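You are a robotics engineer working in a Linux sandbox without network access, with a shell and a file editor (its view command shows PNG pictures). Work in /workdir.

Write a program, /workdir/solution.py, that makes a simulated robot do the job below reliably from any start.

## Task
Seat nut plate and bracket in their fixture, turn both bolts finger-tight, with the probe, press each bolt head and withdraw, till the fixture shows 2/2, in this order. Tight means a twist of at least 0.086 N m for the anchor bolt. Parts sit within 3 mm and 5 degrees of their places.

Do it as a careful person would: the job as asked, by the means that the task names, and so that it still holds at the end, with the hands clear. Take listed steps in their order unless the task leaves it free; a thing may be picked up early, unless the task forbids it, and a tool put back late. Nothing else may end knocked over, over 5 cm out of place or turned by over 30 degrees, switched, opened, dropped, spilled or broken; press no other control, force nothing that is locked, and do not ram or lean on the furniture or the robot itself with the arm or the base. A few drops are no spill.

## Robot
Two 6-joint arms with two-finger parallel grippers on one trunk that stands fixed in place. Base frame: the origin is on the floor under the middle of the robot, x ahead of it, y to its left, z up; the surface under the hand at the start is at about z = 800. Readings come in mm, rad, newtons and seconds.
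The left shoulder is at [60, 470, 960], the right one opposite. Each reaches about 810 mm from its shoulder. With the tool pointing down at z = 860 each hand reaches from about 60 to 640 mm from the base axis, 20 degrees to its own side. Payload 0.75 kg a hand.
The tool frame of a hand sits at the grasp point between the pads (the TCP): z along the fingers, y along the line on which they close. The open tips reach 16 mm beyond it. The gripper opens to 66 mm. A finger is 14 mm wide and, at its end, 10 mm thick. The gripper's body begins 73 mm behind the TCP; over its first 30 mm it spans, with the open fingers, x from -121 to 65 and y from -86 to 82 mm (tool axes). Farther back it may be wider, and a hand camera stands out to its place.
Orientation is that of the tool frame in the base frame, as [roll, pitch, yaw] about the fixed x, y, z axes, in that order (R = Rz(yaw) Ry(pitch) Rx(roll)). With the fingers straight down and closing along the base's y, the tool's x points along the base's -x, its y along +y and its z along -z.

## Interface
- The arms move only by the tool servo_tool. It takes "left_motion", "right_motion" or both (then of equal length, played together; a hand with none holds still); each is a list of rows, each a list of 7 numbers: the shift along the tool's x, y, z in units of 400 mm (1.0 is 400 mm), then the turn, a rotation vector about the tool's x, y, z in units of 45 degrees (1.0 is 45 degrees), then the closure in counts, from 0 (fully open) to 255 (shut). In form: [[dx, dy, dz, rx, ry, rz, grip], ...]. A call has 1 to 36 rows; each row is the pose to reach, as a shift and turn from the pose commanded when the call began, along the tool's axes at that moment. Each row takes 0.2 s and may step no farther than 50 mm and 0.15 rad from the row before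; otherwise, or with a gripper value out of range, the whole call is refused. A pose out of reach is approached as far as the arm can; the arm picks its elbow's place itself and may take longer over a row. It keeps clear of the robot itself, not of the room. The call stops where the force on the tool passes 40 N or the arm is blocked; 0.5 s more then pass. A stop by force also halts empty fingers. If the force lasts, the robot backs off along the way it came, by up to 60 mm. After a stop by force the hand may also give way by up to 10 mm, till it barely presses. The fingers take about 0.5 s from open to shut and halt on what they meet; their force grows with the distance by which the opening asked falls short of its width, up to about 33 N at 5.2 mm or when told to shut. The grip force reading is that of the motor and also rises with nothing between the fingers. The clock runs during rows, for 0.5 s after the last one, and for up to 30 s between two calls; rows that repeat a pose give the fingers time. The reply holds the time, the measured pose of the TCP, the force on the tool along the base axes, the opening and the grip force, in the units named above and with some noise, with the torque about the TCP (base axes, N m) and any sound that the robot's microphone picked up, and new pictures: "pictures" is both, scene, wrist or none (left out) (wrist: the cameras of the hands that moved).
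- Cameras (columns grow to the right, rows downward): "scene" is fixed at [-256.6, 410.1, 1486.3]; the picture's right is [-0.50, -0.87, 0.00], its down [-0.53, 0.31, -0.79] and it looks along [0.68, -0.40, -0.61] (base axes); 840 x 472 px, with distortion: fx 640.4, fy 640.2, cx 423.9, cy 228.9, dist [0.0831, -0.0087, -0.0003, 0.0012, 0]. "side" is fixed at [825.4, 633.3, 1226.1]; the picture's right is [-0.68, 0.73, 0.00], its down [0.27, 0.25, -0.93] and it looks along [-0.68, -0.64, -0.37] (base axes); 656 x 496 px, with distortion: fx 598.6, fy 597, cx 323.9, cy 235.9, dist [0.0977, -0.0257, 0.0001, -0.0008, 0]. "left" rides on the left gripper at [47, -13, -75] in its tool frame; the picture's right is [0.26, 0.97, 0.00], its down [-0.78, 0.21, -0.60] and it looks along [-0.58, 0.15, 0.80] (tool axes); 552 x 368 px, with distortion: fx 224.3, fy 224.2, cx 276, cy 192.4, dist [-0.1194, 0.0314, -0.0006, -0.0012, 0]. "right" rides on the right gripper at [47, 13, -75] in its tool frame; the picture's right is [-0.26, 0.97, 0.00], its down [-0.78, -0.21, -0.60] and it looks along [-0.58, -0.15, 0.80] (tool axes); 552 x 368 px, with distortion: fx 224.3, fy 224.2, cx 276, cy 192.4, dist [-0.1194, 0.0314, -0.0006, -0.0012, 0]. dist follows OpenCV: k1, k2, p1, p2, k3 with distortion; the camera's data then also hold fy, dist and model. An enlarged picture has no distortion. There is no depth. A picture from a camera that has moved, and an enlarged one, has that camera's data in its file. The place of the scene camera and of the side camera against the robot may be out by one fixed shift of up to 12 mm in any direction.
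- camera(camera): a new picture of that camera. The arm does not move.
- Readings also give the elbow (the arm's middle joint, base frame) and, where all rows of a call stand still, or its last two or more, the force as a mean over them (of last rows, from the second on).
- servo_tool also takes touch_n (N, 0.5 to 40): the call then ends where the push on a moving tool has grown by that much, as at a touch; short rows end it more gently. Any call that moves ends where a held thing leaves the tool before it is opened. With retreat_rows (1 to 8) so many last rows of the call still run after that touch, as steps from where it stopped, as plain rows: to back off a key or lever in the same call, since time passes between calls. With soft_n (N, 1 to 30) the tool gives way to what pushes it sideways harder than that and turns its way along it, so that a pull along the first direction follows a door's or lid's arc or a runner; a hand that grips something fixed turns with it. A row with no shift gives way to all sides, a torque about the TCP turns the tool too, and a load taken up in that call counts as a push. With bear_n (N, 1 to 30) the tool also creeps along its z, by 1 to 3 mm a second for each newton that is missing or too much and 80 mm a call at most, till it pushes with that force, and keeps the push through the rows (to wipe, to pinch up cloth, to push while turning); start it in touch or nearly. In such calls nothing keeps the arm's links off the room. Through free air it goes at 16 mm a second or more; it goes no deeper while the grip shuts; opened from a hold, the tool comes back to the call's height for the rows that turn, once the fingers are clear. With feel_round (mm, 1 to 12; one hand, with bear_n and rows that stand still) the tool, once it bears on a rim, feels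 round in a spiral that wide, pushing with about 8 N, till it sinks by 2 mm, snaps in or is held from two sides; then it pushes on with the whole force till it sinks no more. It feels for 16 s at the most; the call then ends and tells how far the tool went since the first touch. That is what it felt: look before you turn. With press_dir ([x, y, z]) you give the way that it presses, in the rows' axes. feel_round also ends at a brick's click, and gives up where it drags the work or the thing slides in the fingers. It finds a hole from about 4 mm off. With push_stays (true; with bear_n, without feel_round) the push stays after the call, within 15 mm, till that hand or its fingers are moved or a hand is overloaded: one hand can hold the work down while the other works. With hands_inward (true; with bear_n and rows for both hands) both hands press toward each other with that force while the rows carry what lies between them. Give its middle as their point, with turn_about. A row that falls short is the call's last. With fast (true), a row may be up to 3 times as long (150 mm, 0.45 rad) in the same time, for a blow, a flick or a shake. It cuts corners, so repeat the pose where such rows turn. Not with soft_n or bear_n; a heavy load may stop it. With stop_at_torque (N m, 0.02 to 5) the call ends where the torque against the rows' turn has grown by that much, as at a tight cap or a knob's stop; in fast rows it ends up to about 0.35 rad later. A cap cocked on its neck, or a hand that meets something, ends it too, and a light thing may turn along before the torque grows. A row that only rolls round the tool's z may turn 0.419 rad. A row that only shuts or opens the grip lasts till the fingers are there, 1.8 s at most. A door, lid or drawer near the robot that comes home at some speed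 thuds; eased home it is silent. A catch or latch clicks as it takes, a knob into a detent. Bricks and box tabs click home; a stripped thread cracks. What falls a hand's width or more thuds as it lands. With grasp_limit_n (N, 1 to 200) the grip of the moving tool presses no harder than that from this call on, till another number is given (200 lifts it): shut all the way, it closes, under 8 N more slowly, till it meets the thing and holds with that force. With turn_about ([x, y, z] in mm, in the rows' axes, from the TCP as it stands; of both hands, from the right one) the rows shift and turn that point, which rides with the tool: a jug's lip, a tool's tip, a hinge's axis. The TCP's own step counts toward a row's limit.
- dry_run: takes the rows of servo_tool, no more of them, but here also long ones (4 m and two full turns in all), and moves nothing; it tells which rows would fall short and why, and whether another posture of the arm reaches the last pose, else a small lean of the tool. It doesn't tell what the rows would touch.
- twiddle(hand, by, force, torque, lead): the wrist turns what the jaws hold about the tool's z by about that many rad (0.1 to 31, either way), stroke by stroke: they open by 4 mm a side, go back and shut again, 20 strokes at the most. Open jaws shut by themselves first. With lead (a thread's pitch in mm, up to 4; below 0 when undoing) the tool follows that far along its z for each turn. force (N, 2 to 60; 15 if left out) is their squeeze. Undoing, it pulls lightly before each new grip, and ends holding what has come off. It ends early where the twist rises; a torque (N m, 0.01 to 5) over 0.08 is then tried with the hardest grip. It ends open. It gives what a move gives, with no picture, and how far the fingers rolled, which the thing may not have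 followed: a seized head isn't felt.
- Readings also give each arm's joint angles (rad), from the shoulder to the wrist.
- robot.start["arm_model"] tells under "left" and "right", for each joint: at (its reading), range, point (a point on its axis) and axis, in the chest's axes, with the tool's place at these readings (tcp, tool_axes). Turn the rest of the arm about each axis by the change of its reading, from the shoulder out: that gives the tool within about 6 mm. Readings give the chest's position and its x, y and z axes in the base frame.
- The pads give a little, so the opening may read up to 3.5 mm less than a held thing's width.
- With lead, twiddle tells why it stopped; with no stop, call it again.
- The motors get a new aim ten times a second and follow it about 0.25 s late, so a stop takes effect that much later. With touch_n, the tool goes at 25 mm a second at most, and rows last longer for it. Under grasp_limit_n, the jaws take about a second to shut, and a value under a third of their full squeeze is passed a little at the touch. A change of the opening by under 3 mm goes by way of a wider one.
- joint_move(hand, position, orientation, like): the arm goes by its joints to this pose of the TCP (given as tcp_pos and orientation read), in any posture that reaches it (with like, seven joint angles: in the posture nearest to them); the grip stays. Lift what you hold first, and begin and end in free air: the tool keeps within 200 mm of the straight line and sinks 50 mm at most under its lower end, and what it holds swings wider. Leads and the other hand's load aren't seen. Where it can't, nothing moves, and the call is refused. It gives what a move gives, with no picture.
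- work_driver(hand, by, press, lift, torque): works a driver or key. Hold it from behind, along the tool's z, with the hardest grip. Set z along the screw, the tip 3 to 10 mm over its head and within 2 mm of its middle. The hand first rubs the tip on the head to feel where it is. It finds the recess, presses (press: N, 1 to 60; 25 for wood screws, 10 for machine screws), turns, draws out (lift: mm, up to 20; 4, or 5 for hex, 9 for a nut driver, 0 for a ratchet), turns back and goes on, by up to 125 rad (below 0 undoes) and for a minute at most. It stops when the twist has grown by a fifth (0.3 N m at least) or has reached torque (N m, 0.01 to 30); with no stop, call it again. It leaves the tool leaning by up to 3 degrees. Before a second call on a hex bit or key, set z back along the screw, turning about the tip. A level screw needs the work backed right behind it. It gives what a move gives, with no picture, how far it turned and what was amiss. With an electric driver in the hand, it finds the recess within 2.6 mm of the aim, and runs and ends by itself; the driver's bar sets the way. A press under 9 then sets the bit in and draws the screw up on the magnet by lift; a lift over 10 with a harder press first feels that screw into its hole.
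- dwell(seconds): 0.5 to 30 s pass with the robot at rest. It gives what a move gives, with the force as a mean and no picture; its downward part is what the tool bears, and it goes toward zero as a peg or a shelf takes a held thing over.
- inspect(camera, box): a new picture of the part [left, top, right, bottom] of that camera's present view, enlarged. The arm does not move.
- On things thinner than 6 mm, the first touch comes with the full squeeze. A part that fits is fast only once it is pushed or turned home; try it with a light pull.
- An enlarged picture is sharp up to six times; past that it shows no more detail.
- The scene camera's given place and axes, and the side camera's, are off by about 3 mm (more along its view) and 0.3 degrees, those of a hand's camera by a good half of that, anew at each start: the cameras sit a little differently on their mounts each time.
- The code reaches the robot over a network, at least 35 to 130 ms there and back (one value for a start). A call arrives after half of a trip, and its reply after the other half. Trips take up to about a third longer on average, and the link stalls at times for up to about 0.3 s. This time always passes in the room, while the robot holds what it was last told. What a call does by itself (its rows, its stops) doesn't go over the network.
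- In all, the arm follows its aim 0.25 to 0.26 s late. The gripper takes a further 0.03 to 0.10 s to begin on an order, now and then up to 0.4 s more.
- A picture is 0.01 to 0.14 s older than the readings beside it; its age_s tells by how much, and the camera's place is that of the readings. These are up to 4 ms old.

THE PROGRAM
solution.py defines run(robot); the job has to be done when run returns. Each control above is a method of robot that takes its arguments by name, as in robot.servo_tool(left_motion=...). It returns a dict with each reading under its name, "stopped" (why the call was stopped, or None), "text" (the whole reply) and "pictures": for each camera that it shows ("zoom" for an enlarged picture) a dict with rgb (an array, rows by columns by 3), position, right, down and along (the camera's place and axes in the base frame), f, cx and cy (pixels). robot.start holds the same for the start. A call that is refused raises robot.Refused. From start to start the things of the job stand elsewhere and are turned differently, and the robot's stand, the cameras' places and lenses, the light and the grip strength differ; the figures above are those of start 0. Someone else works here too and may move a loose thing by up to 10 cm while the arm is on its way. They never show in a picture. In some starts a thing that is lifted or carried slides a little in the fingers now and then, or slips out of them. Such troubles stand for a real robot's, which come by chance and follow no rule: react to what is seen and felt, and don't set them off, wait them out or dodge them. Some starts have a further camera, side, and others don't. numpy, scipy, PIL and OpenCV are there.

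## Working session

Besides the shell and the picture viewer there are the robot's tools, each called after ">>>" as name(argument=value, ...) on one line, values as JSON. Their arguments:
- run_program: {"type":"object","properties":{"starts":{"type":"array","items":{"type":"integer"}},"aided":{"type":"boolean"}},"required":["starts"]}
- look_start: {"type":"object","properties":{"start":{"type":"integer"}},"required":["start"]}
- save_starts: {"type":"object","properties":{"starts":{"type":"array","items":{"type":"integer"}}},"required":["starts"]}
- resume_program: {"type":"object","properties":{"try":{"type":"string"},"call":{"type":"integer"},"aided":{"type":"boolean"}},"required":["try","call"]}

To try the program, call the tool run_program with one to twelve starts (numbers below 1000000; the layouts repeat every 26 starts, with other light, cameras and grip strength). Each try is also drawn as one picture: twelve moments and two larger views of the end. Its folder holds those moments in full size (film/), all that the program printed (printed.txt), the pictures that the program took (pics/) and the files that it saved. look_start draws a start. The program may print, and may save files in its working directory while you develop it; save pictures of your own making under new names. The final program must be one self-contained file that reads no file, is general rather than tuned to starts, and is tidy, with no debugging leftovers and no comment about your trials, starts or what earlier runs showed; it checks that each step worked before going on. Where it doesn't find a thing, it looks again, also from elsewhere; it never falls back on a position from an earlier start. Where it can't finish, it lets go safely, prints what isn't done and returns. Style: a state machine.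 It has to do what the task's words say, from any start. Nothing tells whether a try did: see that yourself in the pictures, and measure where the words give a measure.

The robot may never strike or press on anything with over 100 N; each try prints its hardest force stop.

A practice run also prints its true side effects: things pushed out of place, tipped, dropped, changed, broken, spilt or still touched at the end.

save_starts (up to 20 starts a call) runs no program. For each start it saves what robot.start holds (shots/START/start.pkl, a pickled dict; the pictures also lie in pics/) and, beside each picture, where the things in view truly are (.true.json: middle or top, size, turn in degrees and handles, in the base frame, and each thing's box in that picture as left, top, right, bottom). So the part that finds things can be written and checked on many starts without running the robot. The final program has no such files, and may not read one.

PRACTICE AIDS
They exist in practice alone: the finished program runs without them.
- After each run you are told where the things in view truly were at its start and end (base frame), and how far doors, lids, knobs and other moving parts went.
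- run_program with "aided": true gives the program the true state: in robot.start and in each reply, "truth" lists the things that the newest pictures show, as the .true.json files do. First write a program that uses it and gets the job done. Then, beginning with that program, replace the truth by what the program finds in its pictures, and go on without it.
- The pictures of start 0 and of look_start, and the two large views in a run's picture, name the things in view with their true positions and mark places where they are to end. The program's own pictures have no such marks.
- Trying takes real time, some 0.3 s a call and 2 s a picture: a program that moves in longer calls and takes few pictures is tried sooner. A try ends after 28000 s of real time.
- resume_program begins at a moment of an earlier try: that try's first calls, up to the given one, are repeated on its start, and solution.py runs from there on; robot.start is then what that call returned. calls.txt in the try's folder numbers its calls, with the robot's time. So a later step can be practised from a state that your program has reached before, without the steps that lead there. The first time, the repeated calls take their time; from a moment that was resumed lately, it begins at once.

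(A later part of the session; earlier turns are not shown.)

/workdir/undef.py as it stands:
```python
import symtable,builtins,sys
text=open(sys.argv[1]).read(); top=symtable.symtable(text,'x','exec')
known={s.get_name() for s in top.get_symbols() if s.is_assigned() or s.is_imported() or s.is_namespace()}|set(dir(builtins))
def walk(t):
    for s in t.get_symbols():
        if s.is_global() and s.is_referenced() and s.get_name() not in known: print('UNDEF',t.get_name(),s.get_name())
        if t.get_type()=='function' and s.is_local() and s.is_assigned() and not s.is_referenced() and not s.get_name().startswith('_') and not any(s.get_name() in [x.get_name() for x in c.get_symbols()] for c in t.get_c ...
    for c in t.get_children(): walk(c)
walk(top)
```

View /workdir/runs/047_start173/film.png

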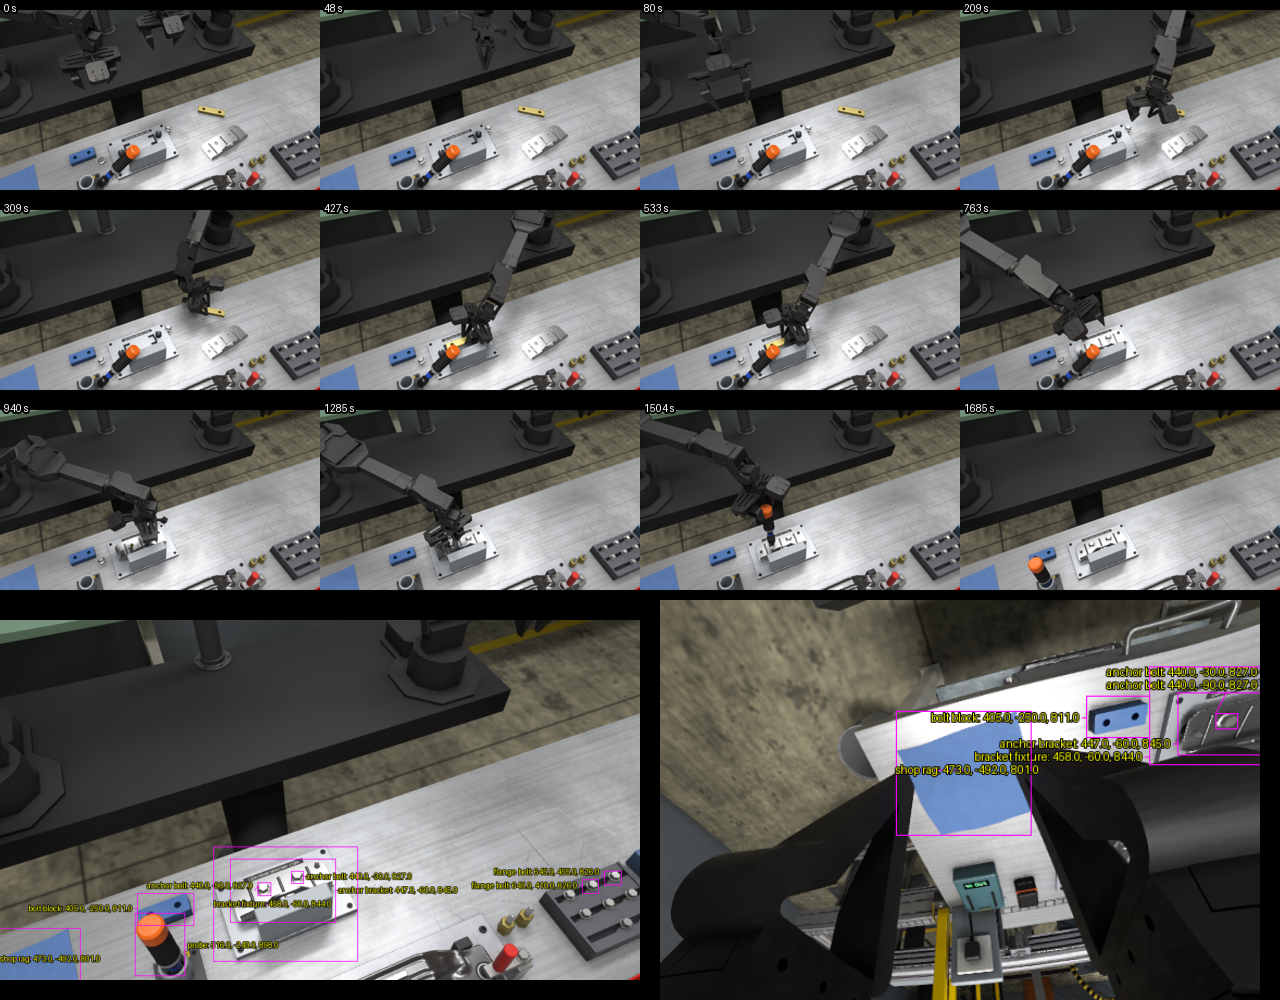

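View /workdir/runs/047_start172/film.png

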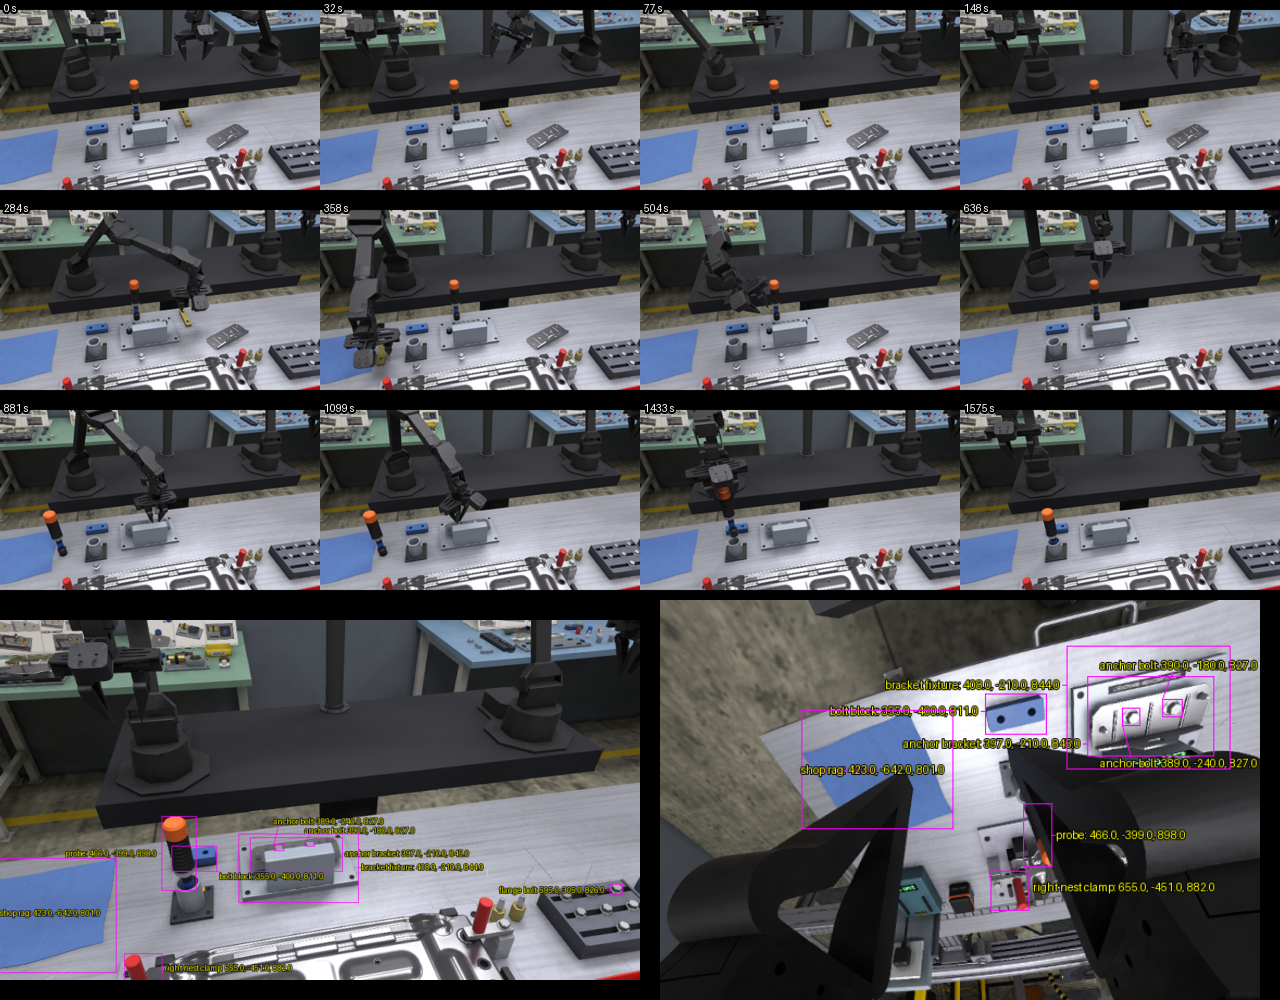

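View /workdir/runs/047_start169/film.png

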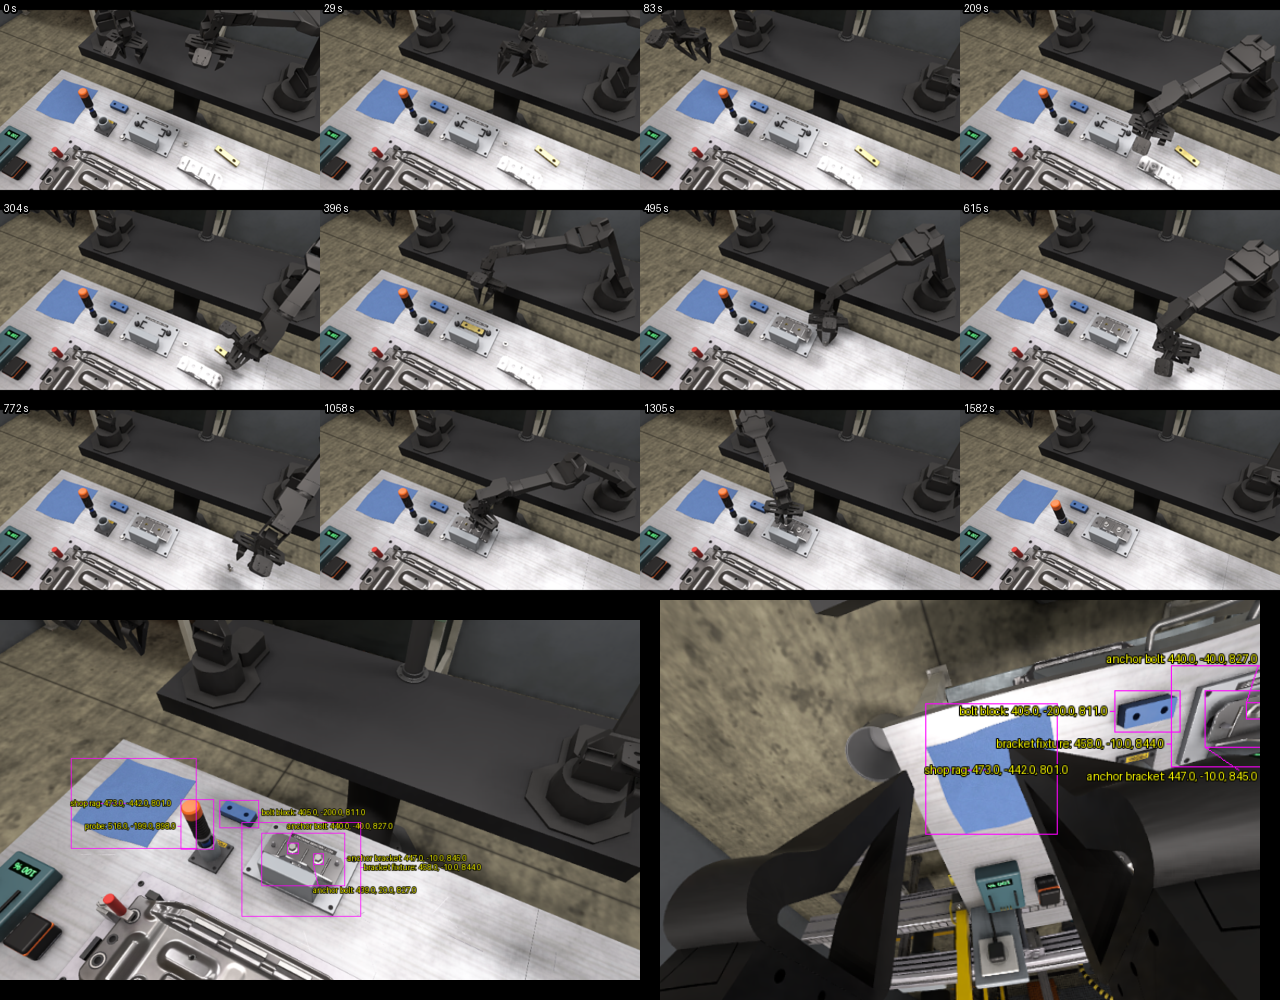

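```bash
cd /workdir && python undef.py solution.py | grep -c UNDEF; grep -n "^import\|^from" solution.py; echo "--- file access / leftovers:"; grep -n -i "open(\|imread\|imwrite\|np.load\|pickle\|truth\|say(\|debug\|todo\|trial\|earlier run" solution.py; echo "--- prints:"; grep -n "print(" solution.py; echo "--- setbacks per try:"; for s in $(seq 167 178); do echo "$s setbacks $(grep -c Setback runs/047_start$s/printed.txt) slips $(grep -c 'left the tool' runs/047_start$s/printed.txt) $(tail -1 runs/047_start$s/printed.txt)"; done
```

```text
0
7:import collections
8:import contextlib
9:import itertools
11:import cv2
12:import numpy as np
13:from scipy.spatial import ConvexHull
14:from scipy.spatial.transform import Rotation
--- file access / leftovers:
--- prints:
2202:                print(f'Setback in {state.__name__}: {trouble}')
2204:        print('Not done: ' + ', '.join(self.undone) if self.undone else 'The job is done.')
--- setbacks per try:
167 setbacks 0 slips 0 The job is done.
168 setbacks 0 slips 0 The job is done.
169 setbacks 2 slips 1 The job is done.
170 setbacks 1 slips 0 The job is done.
171 setbacks 0 slips 0 The job is done.
172 setbacks 3 slips 1 The job is done.
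173 setbacks 6 slips 0 The job is done.
174 setbacks 0 slips 0 The job is done.
175 setbacks 0 slips 0 The job is done.
176 setbacks 11 slips 1 The job is done.
177 setbacks 1 slips 1 The job is done.
178 setbacks 0 slips 0 The job is done.
```

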